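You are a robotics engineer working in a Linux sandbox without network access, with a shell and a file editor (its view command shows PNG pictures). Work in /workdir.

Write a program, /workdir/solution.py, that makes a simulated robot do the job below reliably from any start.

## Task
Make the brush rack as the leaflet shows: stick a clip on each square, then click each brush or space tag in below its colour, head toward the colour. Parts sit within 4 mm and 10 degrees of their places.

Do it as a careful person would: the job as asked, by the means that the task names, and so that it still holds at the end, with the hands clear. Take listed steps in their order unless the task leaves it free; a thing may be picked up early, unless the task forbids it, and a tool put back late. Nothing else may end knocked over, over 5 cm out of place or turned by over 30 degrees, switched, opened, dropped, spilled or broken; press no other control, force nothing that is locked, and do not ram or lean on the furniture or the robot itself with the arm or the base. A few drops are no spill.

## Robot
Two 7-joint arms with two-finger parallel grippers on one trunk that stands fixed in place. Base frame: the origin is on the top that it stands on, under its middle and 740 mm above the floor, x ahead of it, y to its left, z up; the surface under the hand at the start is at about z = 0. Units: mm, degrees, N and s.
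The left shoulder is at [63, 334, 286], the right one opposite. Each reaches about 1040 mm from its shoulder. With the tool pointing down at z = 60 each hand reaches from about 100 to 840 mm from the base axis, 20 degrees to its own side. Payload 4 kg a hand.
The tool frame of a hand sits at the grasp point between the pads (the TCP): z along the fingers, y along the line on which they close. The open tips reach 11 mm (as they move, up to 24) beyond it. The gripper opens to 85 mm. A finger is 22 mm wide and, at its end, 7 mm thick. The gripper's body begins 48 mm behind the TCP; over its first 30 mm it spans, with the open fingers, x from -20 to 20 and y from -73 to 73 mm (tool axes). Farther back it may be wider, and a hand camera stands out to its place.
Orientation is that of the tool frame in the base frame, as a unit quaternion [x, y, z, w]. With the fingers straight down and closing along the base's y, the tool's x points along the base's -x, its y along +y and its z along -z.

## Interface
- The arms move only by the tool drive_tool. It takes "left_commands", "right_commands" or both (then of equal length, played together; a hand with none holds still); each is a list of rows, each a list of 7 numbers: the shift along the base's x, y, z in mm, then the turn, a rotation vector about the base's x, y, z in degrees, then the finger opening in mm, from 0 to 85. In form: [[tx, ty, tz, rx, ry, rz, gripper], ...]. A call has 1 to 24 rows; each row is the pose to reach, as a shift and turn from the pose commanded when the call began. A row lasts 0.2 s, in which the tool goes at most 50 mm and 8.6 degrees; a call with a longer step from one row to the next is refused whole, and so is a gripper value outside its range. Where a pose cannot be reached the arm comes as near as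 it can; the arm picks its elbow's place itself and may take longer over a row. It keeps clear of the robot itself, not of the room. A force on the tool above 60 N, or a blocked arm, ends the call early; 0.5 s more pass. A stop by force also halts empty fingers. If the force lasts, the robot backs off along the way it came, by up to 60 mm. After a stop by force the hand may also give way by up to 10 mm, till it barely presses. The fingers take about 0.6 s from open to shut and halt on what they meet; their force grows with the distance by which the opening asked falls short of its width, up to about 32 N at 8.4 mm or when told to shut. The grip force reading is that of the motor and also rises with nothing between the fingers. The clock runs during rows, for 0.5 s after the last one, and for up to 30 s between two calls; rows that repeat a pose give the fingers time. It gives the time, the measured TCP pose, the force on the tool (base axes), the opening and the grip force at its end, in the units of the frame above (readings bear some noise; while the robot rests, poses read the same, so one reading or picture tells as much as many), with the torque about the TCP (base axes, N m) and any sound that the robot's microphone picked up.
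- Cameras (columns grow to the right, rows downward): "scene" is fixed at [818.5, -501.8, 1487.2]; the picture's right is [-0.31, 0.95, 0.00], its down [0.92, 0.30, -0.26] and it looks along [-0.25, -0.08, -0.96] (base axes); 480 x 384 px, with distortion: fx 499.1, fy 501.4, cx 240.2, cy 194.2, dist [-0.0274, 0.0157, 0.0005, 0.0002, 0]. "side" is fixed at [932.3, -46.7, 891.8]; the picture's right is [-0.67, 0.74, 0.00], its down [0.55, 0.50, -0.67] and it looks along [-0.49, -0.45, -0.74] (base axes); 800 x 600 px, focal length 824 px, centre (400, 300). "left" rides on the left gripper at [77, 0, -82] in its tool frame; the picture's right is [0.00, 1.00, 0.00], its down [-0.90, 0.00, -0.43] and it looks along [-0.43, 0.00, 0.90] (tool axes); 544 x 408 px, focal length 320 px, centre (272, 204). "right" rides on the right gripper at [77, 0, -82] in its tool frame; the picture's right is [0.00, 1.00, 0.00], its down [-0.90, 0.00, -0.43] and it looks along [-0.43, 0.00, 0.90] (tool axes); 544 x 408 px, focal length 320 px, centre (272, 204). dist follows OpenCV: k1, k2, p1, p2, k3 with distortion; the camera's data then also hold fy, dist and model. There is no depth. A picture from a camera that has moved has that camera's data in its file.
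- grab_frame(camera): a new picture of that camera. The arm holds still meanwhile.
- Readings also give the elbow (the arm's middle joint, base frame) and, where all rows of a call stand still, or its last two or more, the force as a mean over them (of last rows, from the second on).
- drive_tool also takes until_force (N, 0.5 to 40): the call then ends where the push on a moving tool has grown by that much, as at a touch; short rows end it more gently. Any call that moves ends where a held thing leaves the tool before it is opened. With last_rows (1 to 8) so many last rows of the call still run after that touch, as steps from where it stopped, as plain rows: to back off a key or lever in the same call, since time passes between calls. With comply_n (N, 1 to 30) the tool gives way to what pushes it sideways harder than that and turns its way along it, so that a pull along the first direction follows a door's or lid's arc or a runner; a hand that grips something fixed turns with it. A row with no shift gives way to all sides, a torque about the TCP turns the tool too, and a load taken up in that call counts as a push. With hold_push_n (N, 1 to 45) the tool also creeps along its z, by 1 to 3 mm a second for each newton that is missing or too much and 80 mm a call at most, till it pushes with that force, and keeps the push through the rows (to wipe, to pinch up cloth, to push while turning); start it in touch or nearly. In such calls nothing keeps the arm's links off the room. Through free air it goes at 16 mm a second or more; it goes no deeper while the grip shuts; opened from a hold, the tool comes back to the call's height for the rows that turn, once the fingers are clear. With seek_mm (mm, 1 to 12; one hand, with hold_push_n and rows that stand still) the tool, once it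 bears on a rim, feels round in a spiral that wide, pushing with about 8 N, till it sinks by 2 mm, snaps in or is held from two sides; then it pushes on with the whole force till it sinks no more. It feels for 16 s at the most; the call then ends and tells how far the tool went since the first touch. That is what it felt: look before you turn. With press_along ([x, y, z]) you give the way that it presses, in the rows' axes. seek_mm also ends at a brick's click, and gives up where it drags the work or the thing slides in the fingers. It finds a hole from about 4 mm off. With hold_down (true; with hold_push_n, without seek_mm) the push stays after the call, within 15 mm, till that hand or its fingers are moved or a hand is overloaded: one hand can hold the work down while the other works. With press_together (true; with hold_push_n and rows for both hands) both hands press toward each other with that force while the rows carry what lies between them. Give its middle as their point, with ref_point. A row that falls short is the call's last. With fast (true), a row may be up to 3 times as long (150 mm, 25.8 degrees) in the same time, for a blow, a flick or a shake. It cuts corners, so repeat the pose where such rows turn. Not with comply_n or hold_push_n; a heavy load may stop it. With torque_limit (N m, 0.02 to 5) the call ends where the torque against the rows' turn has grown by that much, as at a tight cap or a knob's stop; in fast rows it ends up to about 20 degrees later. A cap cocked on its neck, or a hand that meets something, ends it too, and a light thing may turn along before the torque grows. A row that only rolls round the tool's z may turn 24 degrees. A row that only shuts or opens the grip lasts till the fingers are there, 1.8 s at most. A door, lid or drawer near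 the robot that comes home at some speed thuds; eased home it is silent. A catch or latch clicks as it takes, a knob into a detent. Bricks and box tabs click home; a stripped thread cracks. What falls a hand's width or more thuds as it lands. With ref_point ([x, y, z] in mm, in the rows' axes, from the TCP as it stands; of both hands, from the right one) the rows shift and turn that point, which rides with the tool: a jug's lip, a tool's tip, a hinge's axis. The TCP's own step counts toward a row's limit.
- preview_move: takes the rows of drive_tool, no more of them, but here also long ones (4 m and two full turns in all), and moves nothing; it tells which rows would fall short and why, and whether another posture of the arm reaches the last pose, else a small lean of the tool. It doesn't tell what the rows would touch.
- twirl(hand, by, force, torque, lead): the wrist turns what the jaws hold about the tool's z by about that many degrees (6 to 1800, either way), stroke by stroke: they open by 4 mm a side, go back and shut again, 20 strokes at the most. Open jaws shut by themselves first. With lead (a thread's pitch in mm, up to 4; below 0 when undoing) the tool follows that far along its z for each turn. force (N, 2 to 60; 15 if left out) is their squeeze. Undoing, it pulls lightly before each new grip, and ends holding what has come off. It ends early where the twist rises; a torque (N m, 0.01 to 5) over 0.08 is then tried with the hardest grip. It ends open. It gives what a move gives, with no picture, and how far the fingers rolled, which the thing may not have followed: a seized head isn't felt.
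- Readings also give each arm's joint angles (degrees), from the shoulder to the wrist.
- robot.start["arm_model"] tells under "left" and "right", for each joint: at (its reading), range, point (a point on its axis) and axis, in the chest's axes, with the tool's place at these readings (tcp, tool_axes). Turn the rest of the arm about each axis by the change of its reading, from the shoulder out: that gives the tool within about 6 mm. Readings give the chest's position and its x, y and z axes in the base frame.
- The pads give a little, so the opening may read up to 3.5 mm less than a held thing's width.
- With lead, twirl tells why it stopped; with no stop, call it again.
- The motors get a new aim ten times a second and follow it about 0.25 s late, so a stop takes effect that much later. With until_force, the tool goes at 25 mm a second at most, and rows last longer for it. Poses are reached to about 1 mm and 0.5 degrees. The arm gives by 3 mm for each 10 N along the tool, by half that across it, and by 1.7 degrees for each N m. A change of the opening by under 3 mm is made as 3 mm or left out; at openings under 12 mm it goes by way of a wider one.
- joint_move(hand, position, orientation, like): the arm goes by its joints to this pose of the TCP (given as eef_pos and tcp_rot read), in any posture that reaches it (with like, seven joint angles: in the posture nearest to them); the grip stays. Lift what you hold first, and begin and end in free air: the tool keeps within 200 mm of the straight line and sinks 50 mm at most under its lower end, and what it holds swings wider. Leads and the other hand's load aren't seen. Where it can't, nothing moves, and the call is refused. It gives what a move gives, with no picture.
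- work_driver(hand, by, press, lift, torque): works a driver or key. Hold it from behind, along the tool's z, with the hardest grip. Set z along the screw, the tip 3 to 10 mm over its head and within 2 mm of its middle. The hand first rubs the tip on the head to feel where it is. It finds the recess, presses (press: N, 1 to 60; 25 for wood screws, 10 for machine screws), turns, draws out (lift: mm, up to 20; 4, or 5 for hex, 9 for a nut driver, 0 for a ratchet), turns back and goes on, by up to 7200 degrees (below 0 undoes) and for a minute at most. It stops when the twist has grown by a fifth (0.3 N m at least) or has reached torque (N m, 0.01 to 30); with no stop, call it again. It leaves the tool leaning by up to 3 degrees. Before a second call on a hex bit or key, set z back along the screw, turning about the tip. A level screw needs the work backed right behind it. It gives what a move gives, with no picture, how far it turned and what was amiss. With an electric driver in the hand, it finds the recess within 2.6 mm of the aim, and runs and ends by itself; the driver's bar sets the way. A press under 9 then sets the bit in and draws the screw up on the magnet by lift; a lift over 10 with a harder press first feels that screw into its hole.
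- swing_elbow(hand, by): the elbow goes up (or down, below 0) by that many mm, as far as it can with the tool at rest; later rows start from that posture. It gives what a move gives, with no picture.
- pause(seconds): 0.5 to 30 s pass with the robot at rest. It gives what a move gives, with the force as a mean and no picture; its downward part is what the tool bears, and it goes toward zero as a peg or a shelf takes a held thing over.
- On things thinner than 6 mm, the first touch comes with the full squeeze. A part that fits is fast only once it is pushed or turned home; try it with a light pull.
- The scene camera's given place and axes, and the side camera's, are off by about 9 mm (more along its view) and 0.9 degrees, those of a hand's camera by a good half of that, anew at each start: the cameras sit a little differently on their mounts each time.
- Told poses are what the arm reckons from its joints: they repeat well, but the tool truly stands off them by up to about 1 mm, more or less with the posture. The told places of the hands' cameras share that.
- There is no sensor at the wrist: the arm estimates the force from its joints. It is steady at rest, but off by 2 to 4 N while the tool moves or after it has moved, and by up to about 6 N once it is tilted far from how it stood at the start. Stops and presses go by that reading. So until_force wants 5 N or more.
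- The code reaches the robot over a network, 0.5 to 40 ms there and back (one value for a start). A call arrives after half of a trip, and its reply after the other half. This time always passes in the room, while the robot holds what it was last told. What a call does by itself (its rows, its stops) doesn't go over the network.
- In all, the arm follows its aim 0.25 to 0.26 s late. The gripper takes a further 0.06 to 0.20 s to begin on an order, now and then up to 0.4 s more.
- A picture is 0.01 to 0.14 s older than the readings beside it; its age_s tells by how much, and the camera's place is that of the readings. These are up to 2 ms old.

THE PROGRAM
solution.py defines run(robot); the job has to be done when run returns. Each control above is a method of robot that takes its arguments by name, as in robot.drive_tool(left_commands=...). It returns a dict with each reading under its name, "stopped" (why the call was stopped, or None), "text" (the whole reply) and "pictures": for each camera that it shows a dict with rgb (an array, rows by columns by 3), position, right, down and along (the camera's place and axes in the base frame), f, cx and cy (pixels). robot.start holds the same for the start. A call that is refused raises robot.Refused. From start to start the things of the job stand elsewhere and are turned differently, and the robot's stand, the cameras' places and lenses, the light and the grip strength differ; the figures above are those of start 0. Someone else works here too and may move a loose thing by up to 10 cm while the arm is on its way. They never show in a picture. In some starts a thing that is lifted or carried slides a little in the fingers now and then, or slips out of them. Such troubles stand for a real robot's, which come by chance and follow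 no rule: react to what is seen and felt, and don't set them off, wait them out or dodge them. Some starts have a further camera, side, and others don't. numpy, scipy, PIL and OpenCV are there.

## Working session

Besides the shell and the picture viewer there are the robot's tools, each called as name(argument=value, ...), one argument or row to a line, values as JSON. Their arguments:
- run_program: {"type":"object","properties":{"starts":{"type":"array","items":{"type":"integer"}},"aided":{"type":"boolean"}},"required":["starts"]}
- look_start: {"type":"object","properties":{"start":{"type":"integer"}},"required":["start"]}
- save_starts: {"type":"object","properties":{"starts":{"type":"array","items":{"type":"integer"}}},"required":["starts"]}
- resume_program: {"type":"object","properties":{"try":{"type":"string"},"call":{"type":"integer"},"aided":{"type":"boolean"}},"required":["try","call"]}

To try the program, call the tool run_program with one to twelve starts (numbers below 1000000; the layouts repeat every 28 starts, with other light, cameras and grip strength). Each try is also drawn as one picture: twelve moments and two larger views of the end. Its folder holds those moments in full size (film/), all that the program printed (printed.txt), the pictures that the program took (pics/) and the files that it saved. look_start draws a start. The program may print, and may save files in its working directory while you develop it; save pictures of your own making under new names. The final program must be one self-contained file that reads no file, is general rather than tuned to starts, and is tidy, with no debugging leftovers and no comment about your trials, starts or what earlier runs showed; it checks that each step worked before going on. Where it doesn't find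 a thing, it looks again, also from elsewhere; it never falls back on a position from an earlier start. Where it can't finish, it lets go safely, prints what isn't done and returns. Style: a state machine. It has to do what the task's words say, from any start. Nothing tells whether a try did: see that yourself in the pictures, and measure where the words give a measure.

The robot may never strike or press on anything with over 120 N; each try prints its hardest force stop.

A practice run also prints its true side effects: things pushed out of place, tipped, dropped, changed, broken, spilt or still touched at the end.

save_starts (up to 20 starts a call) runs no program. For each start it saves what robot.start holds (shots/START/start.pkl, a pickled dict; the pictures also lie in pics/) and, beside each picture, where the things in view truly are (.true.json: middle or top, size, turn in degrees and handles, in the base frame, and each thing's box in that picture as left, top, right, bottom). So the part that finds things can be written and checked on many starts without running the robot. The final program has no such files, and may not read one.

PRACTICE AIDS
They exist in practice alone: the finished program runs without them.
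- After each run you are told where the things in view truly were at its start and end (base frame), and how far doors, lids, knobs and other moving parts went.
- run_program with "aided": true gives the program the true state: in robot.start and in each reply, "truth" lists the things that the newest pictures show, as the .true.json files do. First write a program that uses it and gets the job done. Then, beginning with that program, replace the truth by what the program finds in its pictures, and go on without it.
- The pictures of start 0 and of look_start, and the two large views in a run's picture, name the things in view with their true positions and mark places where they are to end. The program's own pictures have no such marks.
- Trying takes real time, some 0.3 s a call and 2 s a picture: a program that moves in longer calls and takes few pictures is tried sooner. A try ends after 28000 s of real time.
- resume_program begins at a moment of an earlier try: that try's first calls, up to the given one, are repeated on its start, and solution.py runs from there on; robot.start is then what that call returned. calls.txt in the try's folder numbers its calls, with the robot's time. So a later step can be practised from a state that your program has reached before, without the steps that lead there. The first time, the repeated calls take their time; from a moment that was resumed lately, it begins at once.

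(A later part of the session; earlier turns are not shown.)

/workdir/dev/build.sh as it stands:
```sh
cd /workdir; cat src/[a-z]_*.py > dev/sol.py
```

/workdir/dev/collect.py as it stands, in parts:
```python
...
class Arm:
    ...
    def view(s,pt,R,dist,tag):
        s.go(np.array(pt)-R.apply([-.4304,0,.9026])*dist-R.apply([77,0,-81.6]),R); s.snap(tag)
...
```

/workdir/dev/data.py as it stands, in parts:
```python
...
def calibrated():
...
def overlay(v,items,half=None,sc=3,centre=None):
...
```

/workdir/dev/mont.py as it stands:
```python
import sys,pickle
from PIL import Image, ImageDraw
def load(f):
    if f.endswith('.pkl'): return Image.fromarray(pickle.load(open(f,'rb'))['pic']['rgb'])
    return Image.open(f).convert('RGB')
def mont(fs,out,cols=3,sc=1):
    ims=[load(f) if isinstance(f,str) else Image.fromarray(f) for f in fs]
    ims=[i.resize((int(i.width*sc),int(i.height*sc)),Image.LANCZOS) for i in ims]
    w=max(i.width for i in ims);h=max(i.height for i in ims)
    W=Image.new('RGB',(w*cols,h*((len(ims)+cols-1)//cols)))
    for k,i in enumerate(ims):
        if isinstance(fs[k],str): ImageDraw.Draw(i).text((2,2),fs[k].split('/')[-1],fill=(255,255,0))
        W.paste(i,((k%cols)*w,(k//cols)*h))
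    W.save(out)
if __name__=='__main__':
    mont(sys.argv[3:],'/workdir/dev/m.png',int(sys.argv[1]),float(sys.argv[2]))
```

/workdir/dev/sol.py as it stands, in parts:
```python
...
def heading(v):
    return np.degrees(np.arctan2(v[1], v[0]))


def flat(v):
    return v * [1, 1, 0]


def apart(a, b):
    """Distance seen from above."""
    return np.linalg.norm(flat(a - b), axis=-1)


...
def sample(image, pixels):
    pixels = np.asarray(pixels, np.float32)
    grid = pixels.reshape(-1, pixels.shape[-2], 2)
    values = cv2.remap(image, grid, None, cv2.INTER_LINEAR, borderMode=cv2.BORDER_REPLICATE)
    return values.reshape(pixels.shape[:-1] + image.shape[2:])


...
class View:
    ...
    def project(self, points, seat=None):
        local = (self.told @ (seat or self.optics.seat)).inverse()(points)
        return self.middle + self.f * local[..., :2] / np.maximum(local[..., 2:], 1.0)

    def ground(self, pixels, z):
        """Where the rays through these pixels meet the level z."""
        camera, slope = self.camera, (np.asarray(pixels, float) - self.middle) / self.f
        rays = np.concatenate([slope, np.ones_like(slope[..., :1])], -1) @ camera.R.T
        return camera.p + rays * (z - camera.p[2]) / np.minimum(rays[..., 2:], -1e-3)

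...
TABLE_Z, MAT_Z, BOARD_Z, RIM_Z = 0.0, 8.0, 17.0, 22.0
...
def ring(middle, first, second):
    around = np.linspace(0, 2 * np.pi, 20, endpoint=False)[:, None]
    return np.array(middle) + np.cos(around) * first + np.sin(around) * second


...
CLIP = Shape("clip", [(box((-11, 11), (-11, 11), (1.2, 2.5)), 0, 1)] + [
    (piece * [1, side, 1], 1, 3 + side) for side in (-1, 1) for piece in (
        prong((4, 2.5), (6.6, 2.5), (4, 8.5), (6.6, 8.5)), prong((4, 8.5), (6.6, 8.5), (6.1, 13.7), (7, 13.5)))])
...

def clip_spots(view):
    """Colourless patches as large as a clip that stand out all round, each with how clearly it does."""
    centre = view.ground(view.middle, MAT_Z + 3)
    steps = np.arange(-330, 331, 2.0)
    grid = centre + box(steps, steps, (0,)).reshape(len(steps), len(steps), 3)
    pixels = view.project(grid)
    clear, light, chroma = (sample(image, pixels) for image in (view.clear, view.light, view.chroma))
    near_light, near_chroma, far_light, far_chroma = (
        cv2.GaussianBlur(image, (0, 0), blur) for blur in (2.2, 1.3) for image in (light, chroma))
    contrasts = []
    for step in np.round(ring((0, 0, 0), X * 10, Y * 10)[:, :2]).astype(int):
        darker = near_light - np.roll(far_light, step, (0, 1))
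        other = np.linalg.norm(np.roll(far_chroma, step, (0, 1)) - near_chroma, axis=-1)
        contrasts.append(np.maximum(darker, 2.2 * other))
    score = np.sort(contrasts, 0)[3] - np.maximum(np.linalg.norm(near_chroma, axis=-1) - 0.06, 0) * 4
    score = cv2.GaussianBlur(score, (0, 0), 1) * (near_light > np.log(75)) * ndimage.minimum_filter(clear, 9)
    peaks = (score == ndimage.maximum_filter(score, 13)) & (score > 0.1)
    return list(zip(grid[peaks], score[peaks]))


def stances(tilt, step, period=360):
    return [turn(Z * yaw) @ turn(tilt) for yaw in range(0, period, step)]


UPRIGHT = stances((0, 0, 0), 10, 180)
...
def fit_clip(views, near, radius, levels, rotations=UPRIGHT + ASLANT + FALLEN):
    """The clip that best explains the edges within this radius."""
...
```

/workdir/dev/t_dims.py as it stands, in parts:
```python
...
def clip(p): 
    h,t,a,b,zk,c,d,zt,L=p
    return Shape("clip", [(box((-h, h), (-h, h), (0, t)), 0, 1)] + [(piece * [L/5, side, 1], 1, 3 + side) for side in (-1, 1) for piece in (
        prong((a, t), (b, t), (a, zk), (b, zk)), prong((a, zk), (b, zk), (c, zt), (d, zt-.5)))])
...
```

View /workdir/dev/m.png

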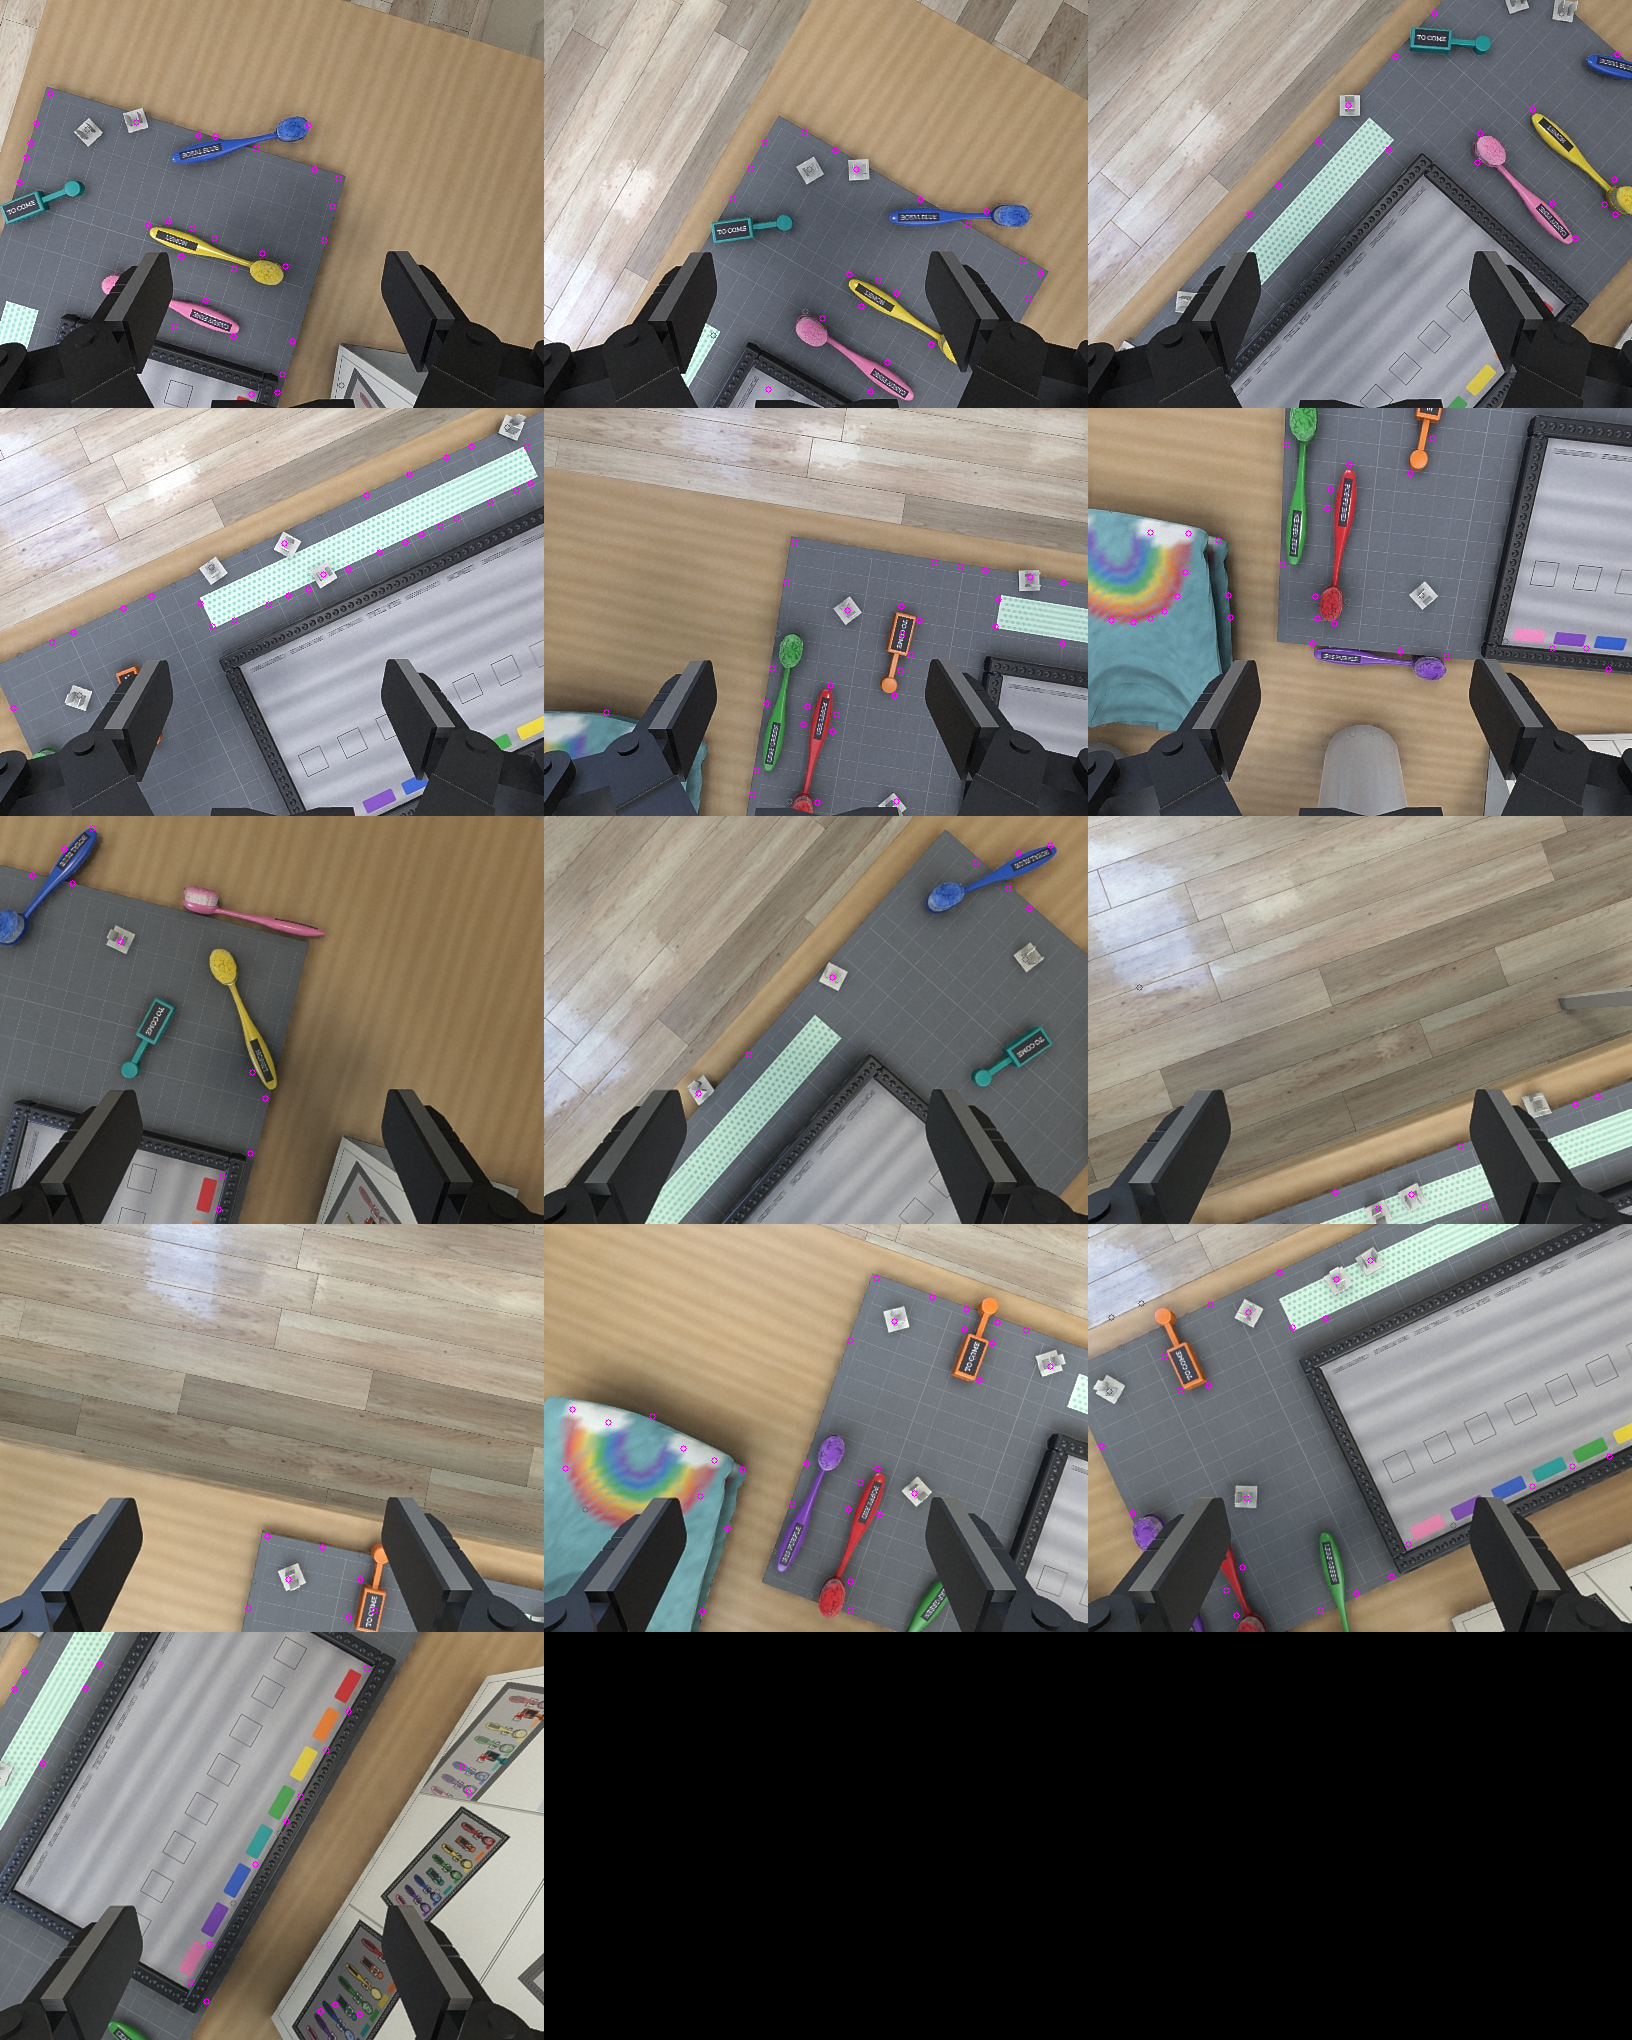

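```bash
cd /workdir && python - <<'E'
import re
s=open('src/c_parts.py').read()
a=s.index('def clip_spots'); b=s.index('def stances')
s=s[:a]+'''def median_blur(image, size, low, high):
    coded = np.clip((image - low) * 255 / (high - low), 0, 255).astype(np.uint8)
    planes = [cv2.medianBlur(plane, size) for plane in cv2.split(coded)]
    return low + cv2.merge(planes).astype(np.float32) * (high - low) / 255


def clip_spots(view):
    """Colourless patches as large as a clip that stand out all round, each with how clearly it does."""
    centre = view.ground(view.middle, MAT_Z + 3)
    steps = np.arange(-330, 331, 2.0)
    grid = centre + np.dstack(np.meshgrid(steps, steps, 0.0))
    pixels = view.project(grid)
    clear, light, chroma = (sample(image, pixels) for image in (view.clear, view.light, view.chroma))
    near_light, far_light = (median_blur(light, size, 3, 5.6) for size in (9, 5))
    near_chroma, far_chroma = (median_blur(chroma, size, -0.3, 0.3) for size in (9, 5))
    contrasts = []
    for step in np.round(ring((0, 0, 0), X * 10, Y * 10)[:, :2]).astype(int):
        darker = near_light - np.roll(far_light, step, (0, 1))
        other = np.linalg.norm(np.roll(far_chroma, step, (0, 1)) - near_chroma, axis=-1)
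        contrasts.append(np.maximum(darker, 2.2 * other))
    score = np.sort(contrasts, 0)[3] - np.maximum(np.linalg.norm(near_chroma, axis=-1) - 0.06, 0) * 4
    score = cv2.GaussianBlur(score, (0, 0), 1.5) * (near_light > np.log(75)) * ndimage.minimum_filter(clear, 9)
    peaks = (score == ndimage.maximum_filter(score, 13)) & (score > 0.06)
    return list(zip(grid[peaks], score[peaks]))


'''+s[b:]
open('src/c_parts.py','w').write(s)
E
cd dev; sh build.sh; cat > t_spots.py <<'E'
from data import *
from sol import *
import time
np.set_printoptions(precision=2,suppress=True,linewidth=200)
D=calibrated()
for s,d in D.items():
    V=[v for v in d['V'] if v.tag=='survey']; t0=time.time()
    C=[np.array(t['centre']) for t in d['T'] if 'clip' in t['name']]
    S=[(p,sc,fit_clip([v],p,5,(MAT_Z,),UPRIGHT).score) for v in V for p,sc in clip_spots(v)]
    true=[max([(sc,e) for p,sc,e in S if apart(p,c)<12],default=(0,0)) for c in C]
    false=sorted([(round(float(sc),2),round(float(e),2),int(p[0]),int(p[1])) for p,sc,e in S if min(apart(p,c) for c in C)>=12])[::-1]
    print(s,' '.join('%.2f/%.2f'%t for t in sorted(true)),'\n    ',len(false),false[:5],max([f[1] for f in false],default=0),'%.1f'%(time.time()-t0))
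E
python t_spots.py
```

```text
0 0.19/0.41 0.24/0.42 0.37/0.53 0.37/0.54 0.38/0.56 0.41/0.55 0.46/0.53 0.46/0.53 
     64 [(0.2, 0.31, 307, -100), (0.19, 0.36, 230, -470), (0.19, 0.35, 309, -136), (0.17, 0.35, 229, -822), (0.16, 0.32, 309, 21)] 0.52 4.5
1 0.14/0.36 0.19/0.38 0.31/0.45 0.34/0.52 0.38/0.56 0.39/0.57 0.39/0.57 0.40/0.55 
     44 [(0.24, 0.31, 311, -91), (0.22, 0.37, 309, -155), (0.19, 0.32, 313, -125), (0.14, 0.31, 223, -730), (0.13, 0.37, 416, -1103)] 0.51 3.3
3 0.18/0.39 0.20/0.39 0.24/0.53 0.37/0.40 0.38/0.51 0.39/0.55 0.39/0.54 0.40/0.61 
     37 [(0.3, 0.39, 309, -155), (0.22, 0.28, 313, -93), (0.19, 0.33, 315, -127), (0.16, 0.32, 255, -239), (0.15, 0.55, 428, -250)] 0.55 3.2
5 0.19/0.44 0.19/0.45 0.33/0.61 0.36/0.46 0.40/0.53 0.40/0.59 0.40/0.59 0.45/0.54 
     60 [(0.3, 0.52, 445, -1130), (0.28, 0.34, 470, -1103), (0.18, 0.34, 230, -819), (0.18, 0.32, 307, -100), (0.16, 0.35, 231, -468)] 0.52 4.4
7 0.20/0.49 0.21/0.47 0.23/0.47 0.34/0.58 0.40/0.51 0.42/0.45 0.42/0.49 0.43/0.43 
     47 [(0.27, 0.31, 310, -91), (0.23, 0.38, 306, -157), (0.19, 0.32, 312, -127), (0.18, 0.26, 466, -560), (0.17, 0.26, 466, -518)] 0.54 3.6
11 0.21/0.41 0.32/0.60 0.38/0.60 0.39/0.53 0.39/0.56 0.39/0.45 0.41/0.63 0.42/0.65 
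     56 [(0.31, 0.49, 310, -1145), (0.25, 0.37, 309, -154), (0.22, 0.3, 311, -94), (0.18, 0.35, 313, -128), (0.16, 0.33, 314, -1147)] 0.53 4.1
13 0.21/0.52 0.23/0.54 0.37/0.58 0.38/0.56 0.38/0.56 0.39/0.61 0.39/0.61 0.45/0.54 
     48 [(0.61, 0.33, 243, -823), (0.29, 0.35, 485, -839), (0.23, 0.37, 309, -156), (0.21, 0.3, 377, -829), (0.2, 0.3, 311, -94)] 0.51 3.6
16 0.34/0.43 0.38/0.53 0.38/0.57 0.38/0.56 0.40/0.57 0.40/0.60 0.41/0.55 0.41/0.52 
     51 [(0.56, 0.5, 555, -372), (0.42, 0.43, 554, -365), (0.31, 0.38, 308, -153), (0.25, 0.28, 310, -91), (0.24, 0.29, 474, -847)] 0.5 4.1
20 0.14/0.45 0.17/0.41 0.17/0.45 0.31/0.40 0.32/0.44 0.37/0.42 0.38/0.52 0.39/0.53 
     43 [(0.33, 0.33, 485, -833), (0.23, 0.41, 299, -1073), (0.22, 0.37, 308, -154), (0.22, 0.29, 310, -92), (0.2, 0.41, 529, -973)] 0.52 3.7
21 0.23/0.52 0.25/0.52 0.31/0.42 0.34/0.49 0.36/0.56 0.38/0.61 0.41/0.47 0.41/0.57 
     61 [(0.4, 0.5, 389, -1100), (0.36, 0.55, 395, -1104), (0.36, 0.37, 175, -1048), (0.32, 0.32, 392, -1105), (0.32, 0.26, 185, -1082)] 0.55 4.5
22 0.17/0.33 0.22/0.34 0.34/0.47 0.35/0.36 0.36/0.51 0.37/0.39 0.39/0.47 0.39/0.48 
     67 [(0.44, 0.52, 541, -963), (0.4, 0.32, 233, -830), (0.32, 0.47, 542, -957), (0.25, 0.32, 312, -91), (0.23, 0.35, 308, -157)] 0.52 4.7
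24 0.12/0.35 0.14/0.31 0.14/0.52 0.25/0.49 0.35/0.54 0.38/0.57 0.40/0.50 0.43/0.61 
     52 [(0.35, 0.38, 306, -203), (0.34, 0.39, 307, -206), (0.34, 0.37, 486, -886), (0.28, 0.32, 214, -1092), (0.27, 0.44, 162, -1163)] 0.51 4.1
```

```bash
cd /workdir/dev; cat > t_x.py <<'E'
from data import *
from sol import *
from mont import mont
D=calibrated(); F=[];Tt=[]
for s,d in D.items():
    V=[v for v in d['V'] if v.tag=='survey']
    C=[np.array(t['centre']) for t in d['T'] if 'clip' in t['name']]
    for v in V:
        for p,sc in clip_spots(v):
            e=fit_clip([v],p,5,(MAT_Z,),UPRIGHT).score
            q=v.project(p); im=cv2.resize(cv2.getRectSubPix(v.picture['rgb'],(50,50),tuple(map(float,q))),None,fx=2,fy=2)
            cv2.putText(im,'%d %.2f %.2f'%(s,sc,e),(0,10),0,.35,(255,0,255))
            (Tt if min(apart(p,c) for c in C)<12 else F).append((sc*e,im))
F.sort(key=lambda x:-x[0]); Tt.sort(key=lambda x:x[0])
mont([f[1] for f in F[:112]]+[f[1] for f in Tt[:48]],'m.png',16,1)
E
python t_x.py
```

```text
(no output)
```

View /workdir/dev/m.png

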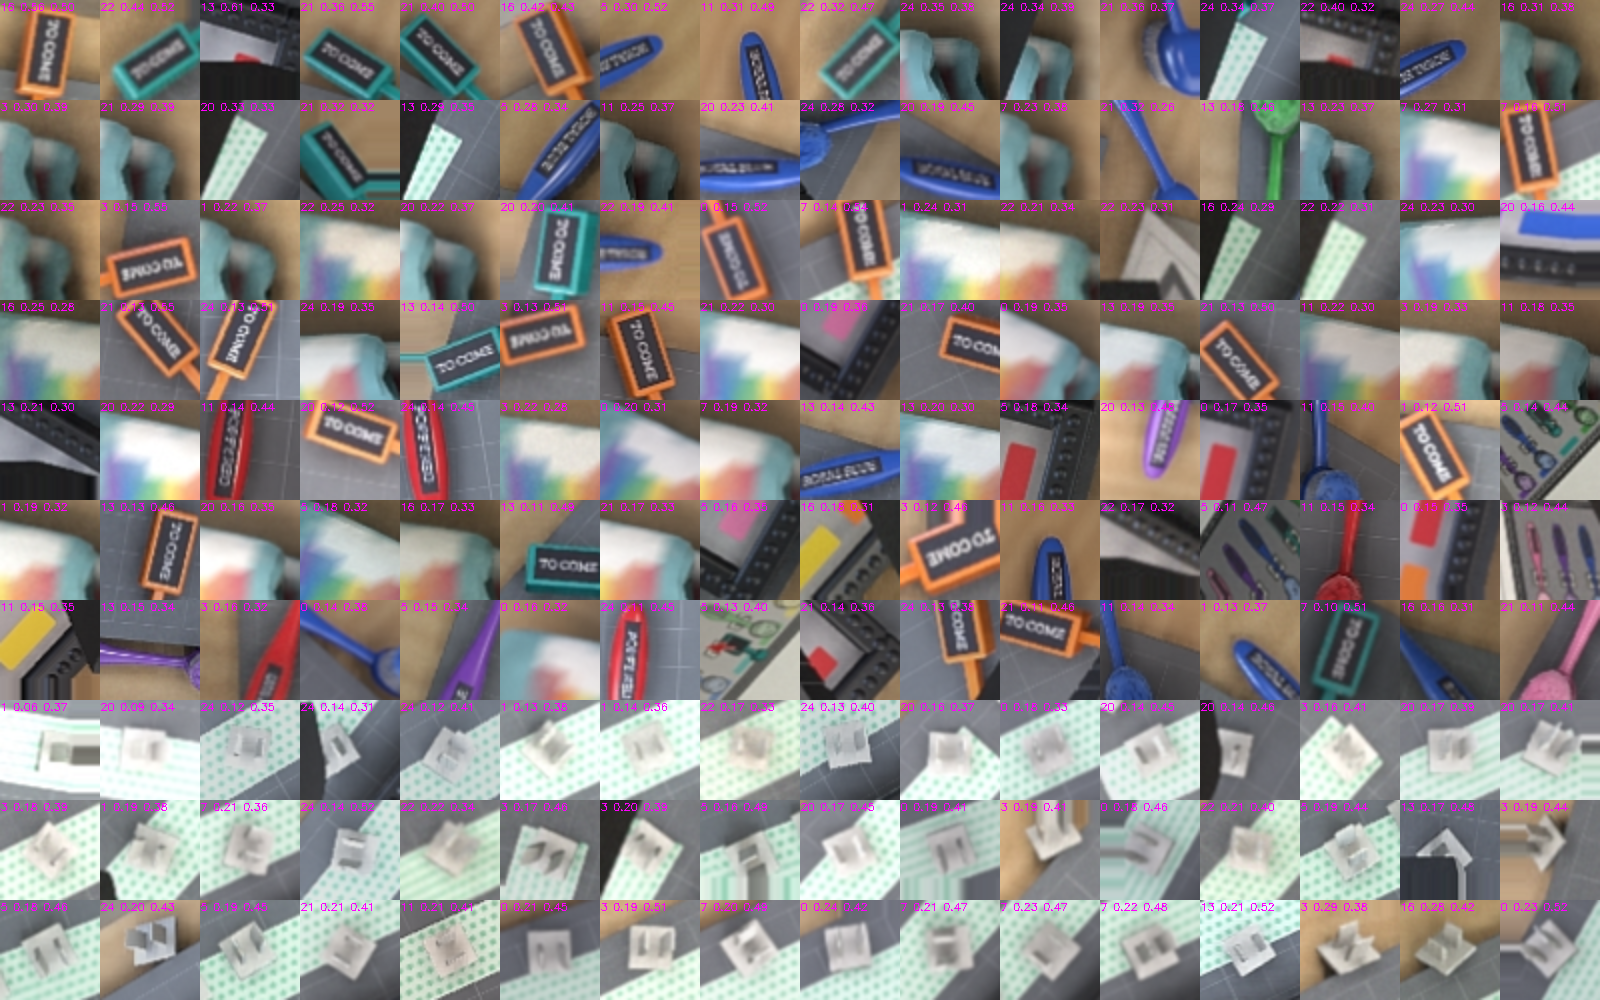

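```bash
cd /workdir && python - <<'E'
s=open('src/c_parts.py').read()
s=s.replace('''    score = np.sort(contrasts, 0)[3] - np.maximum(np.linalg.norm(near_chroma, axis=-1) - 0.06, 0) * 4
''','''    stained = cv2.dilate(np.linalg.norm(chroma, axis=-1), cv2.getStructuringElement(cv2.MORPH_ELLIPSE, (9, 9)))
    score = np.maximum(np.sort(contrasts, 0)[3] - np.maximum(stained - 0.12, 0) * 3, 0)
''')
open('src/c_parts.py','w').write(s)
E
cd dev; sh build.sh; python t_spots.py
cat > t_clip.py <<'E'
from data import *
from sol import *
from mont import mont
import time
np.set_printoptions(precision=1,suppress=True,linewidth=200)
D=calibrated(); ims=[]; rng=np.random.default_rng(0)
for s,d in D.items():
    out=[]
    for t in [t for t in d['T'] if 'clip' in t['name']]:
        V=[v for v in d['V'] if v.tag.startswith('near') and v.t is t]
        if not V: out.append('noview'); continue
        c=np.array(t['centre']); t0=time.time()
        f=fit_clip(V,c+flat(rng.uniform(-4,4,3)),7,(0,2,4,6,8) if len(V)>1 else (8,))
        e=(heading(f.pose.R@X)-t['yaw']-90+90)%180-90
        out.append('%d s%.2f e%.1f y%.0f t%.0f/%.0f z%.1f'%(len(V),f.score,apart(f.pose([0,0,7]),c),e,f.pose.tilt,t['tilt'],f.pose.p[2]))
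        for v in V:
            im=overlay(v,[(CLIP,f.pose)],32,2.5); cv2.putText(im,'%d %s'%(s,out[-1][2:]),(0,10),0,.3,(255,255,0)); ims.append(im)
    print(s,' | '.join(out),'%.1f'%(time.time()-t0))
mont(ims,'m.png',11,1)
E
python t_clip.py
```

```text
0 0.19/0.41 0.23/0.42 0.36/0.55 0.37/0.53 0.37/0.54 0.38/0.56 0.42/0.53 0.46/0.53 
     19 [(0.15, 0.31, 309, -104), (0.14, 0.23, 475, -617), (0.13, 0.25, 531, -613), (0.1, 0.41, 16, -696), (0.09, 0.36, 229, -830)] 0.41 2.3
1 0.13/0.36 0.14/0.45 0.18/0.38 0.21/0.51 0.33/0.56 0.35/0.57 0.39/0.57 0.40/0.55 
     15 [(0.18, 0.31, 313, -95), (0.08, 0.19, 586, -371), (0.07, 0.25, 475, -626), (0.07, 0.23, 593, -554), (0.07, 0.21, 588, -403)] 0.31 1.9
3 0.17/0.39 0.18/0.39 0.23/0.53 0.28/0.40 0.31/0.52 0.37/0.55 0.39/0.54 0.40/0.61 
     15 [(0.17, 0.27, 315, -95), (0.09, 0.22, 468, -643), (0.07, 0.18, 596, -557), (0.07, 0.18, 590, -182), (0.07, 0.18, 589, -376)] 0.27 2.0
5 0.17/0.44 0.18/0.45 0.29/0.46 0.34/0.61 0.40/0.53 0.40/0.59 0.40/0.59 0.45/0.54 
     31 [(0.12, 0.3, 309, -104), (0.1, 0.25, 473, -620), (0.1, 0.21, 807, -366), (0.09, 0.17, 588, -352), (0.08, 0.33, 233, -836)] 0.34 2.8
7 0.20/0.49 0.20/0.47 0.22/0.48 0.34/0.43 0.34/0.58 0.35/0.45 0.40/0.51 0.40/0.49 
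     22 [(0.19, 0.31, 312, -97), (0.16, 0.26, 466, -562), (0.15, 0.26, 464, -516), (0.11, 0.31, 465, -617), (0.11, 0.29, 464, -692)] 0.37 2.3
11 0.16/0.60 0.18/0.42 0.31/0.60 0.32/0.45 0.38/0.65 0.39/0.53 0.39/0.56 0.41/0.63 
     25 [(0.15, 0.3, 313, -96), (0.11, 0.29, 218, -1067), (0.1, 0.18, 639, -307), (0.09, 0.23, 599, -550), (0.09, 0.21, 607, -343)] 0.3 2.5
13 0.20/0.50 0.22/0.54 0.31/0.58 0.33/0.56 0.38/0.56 0.39/0.61 0.39/0.61 0.43/0.54 
     12 [(0.22, 0.35, 485, -839), (0.21, 0.3, 377, -829), (0.18, 0.36, 237, -829), (0.15, 0.25, 405, -819), (0.14, 0.31, 313, -96)] 0.38 1.9
16 0.30/0.42 0.33/0.53 0.38/0.57 0.38/0.56 0.39/0.52 0.40/0.57 0.40/0.60 0.41/0.55 
     24 [(0.23, 0.29, 474, -847), (0.17, 0.29, 312, -93), (0.12, 0.3, 465, -646), (0.08, 0.3, 307, -20), (0.08, 0.27, 590, -369)] 0.3 2.6
20 0.14/0.45 0.16/0.41 0.17/0.39 0.21/0.45 0.24/0.43 0.31/0.42 0.38/0.52 0.39/0.53 
     20 [(0.34, 0.33, 485, -833), (0.17, 0.29, 312, -94), (0.09, 0.15, 791, -1049), (0.08, 0.28, 470, -629), (0.08, 0.13, 653, -162)] 0.33 2.4
21 0.21/0.52 0.22/0.42 0.24/0.52 0.33/0.49 0.34/0.47 0.36/0.56 0.38/0.61 0.41/0.57 
     30 [(0.16, 0.3, 312, -96), (0.11, 0.28, 470, -819), (0.1, 0.25, 467, -498), (0.09, 0.21, 470, -631), (0.08, 0.25, 467, -496)] 0.34 2.9
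22 0.16/0.33 0.22/0.34 0.25/0.47 0.29/0.39 0.31/0.36 0.32/0.47 0.36/0.51 0.39/0.48 
     45 [(0.31, 0.34, 480, -839), (0.21, 0.31, 137, -868), (0.2, 0.31, 314, -95), (0.18, 0.23, 402, -821), (0.17, 0.32, 370, -833)] 0.35 3.5
24 0.10/0.35 0.13/0.30 0.13/0.49 0.14/0.52 0.35/0.54 0.37/0.57 0.40/0.50 0.43/0.61 
     28 [(0.33, 0.37, 486, -886), (0.18, 0.3, 310, -143), (0.13, 0.3, 480, -846), (0.13, 0.29, 472, -705), (0.13, 0.27, 474, -702)] 0.44 2.9
0 1 s0.71 e2.0 y0 t179/0 z21.5 | 1 s0.70 e5.0 y0 t177/0 z21.5 | 1 s0.55 e1.6 y6 t119/0 z19.0 | 1 s0.72 e4.0 y-89 t178/0 z21.5 | 1 s0.73 e2.5 y-89 t179/0 z21.5 | 1 s0.70 e3.6 y-90 t178/0 z21.5 | 1 s0.43 e1.0 y0 t0/0 z8.0 | 1 s0.71 e4.3 y-1 t177/0 z21.5 0.2
1 2 s0.74 e2.2 y89 t165/17 z8.5 | 1 s0.66 e0.6 y0 t0/0 z8.0 | 1 s0.63 e0.6 y0 t0/0 z8.0 | 2 s0.67 e0.7 y-2 t16/18 z3.9 | 1 s0.68 e4.0 y-89 t176/0 z21.3 | 1 s0.47 e0.8 y1 t0/0 z8.0 | 1 s0.46 e0.8 y-0 t0/0 z8.0 | 1 s0.68 e0.9 y0 t0/0 z8.0 0.2
3 1 s0.47 e1.2 y1 t0/0 z8.0 | 2 s0.75 e3.1 y-90 t161/20 z9.0 | 1 s0.58 e4.3 y89 t178/0 z21.5 | 2 s0.65 e0.9 y-1 t23/24 z5.4 | 1 s0.50 e1.2 y0 t0/0 z8.0 | 1 s0.62 e0.9 y-1 t0/0 z8.0 | 1 s0.67 e5.1 y-0 t175/0 z21.3 | 1 s0.68 e5.2 y-90 t176/0 z21.3 0.2
5 1 s0.70 e3.1 y-0 t179/0 z21.4 | 1 s0.68 e1.8 y-90 t178/0 z21.4 | 2 s0.64 e3.1 y0 t22/23 z3.3 | 1 s0.49 e3.2 y1 t0/0 z8.0 | 1 s0.66 e3.2 y-1 t177/0 z21.4 | 1 s0.53 e3.3 y-1 t0/0 z8.0 | 1 s0.65 e2.8 y1 t0/0 z8.0 | noview 0.2
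7 2 s0.74 e3.5 y3 t163/21 z8.4 | 1 s0.70 e4.0 y0 t176/0 z21.3 | 1 s0.68 e3.1 y-1 t179/0 z21.4 | 2 s0.75 e5.1 y4 t154/25 z10.3 | 1 s0.57 e0.7 y0 t0/0 z8.0 | 1 s0.53 e0.9 y0 t0/0 z8.0 | 1 s0.65 e0.8 y-0 t0/0 z8.0 | 1 s0.54 e0.5 y-0 t0/0 z8.0 0.2
11 1 s0.66 e3.4 y90 t177/0 z21.3 | 2 s0.75 e3.9 y5 t153/26 z10.0 | 1 s0.67 e4.7 y0 t175/0 z21.3 | 1 s0.48 e0.2 y0 t0/0 z8.0 | 1 s0.66 e0.1 y0 t0/0 z8.0 | 1 s0.59 e3.4 y-0 t0/0 z8.0 | 1 s0.67 e4.3 y-0 t175/0 z21.3 | 1 s0.65 e0.1 y-0 t0/0 z8.0 0.2
13 1 s0.72 e1.5 y89 t179/0 z21.4 | 1 s0.72 e1.5 y0 t179/0 z21.4 | 1 s0.67 e0.4 y-1 t0/0 z8.0 | 1 s0.58 e0.4 y-1 t0/0 z8.0 | 1 s0.68 e0.4 y0 t0/0 z8.0 | 1 s0.71 e6.0 y0 t175/0 z21.4 | 1 s0.60 e0.5 y0 t0/0 z8.0 | 1 s0.69 e4.4 y-89 t176/0 z21.4 0.2
16 2 s0.77 e5.1 y90 t154/28 z9.5 | 1 s0.66 e1.0 y-0 t0/0 z8.0 | 1 s0.65 e0.6 y-0 t0/0 z8.0 | 1 s0.68 e4.8 y-88 t177/0 z21.4 | 1 s0.69 e3.8 y0 t175/0 z21.3 | 1 s0.66 e4.4 y0 t176/0 z21.4 | 1 s0.66 e0.7 y-0 t0/0 z8.0 | 1 s0.66 e0.4 y0 t0/0 z8.0 0.2
20 1 s0.68 e2.2 y90 t177/0 z21.3 | 1 s0.70 e3.9 y-0 t175/0 z21.3 | 1 s0.50 e0.9 y-1 t0/0 z8.0 | 1 s0.45 e2.8 y89 t179/0 z21.7 | 1 s0.50 e1.2 y-1 t0/0 z8.0 | 2 s0.74 e4.2 y-4 t157/25 z8.8 | 2 s0.76 e4.2 y-6 t156/25 z10.0 | 2 s0.77 e2.9 y-90 t163/17 z9.0 0.4
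21 1 s0.71 e0.6 y-0 t0/0 z8.0 | 2 s0.80 e3.9 y-89 t157/23 z8.0 | 1 s0.59 e1.1 y-0 t0/0 z8.0 | 1 s0.65 e0.6 y-0 t0/0 z8.0 | 1 s0.59 e0.9 y0 t0/0 z8.0 | 1 s0.64 e0.5 y-0 t0/0 z8.0 | 1 s0.59 e0.8 y0 t0/0 z8.0 | 2 s0.79 e4.0 y90 t155/23 z8.6 0.4
22 1 s0.66 e4.0 y-90 t180/0 z21.6 | 1 s0.69 e4.1 y-1 t176/0 z21.4 | 2 s0.62 e0.8 y0 t22/24 z3.8 | 1 s0.37 e1.8 y-0 t23/0 z10.9 | 1 s0.44 e0.5 y-1 t119/0 z19.1 | 2 s0.72 e5.4 y89 t153/29 z10.1 | 2 s0.61 e3.8 y89 t142/20 z9.2 | 1 s0.69 e4.3 y-0 t176/0 z21.4 0.2
24 1 s0.68 e1.1 y-0 t0/0 z8.0 | 1 s0.69 e0.5 y0 t0/0 z8.0 | 1 s0.56 e0.8 y-0 t0/0 z8.0 | 1 s0.69 e0.7 y-0 t0/0 z8.0 | 1 s0.56 e1.1 y3 t121/0 z19.2 | 2 s0.75 e4.3 y90 t159/22 z8.2 | 1 s0.43 e1.2 y-0 t0/0 z8.0 | 1 s0.70 e0.8 y0 t0/0 z8.0 0.2
```

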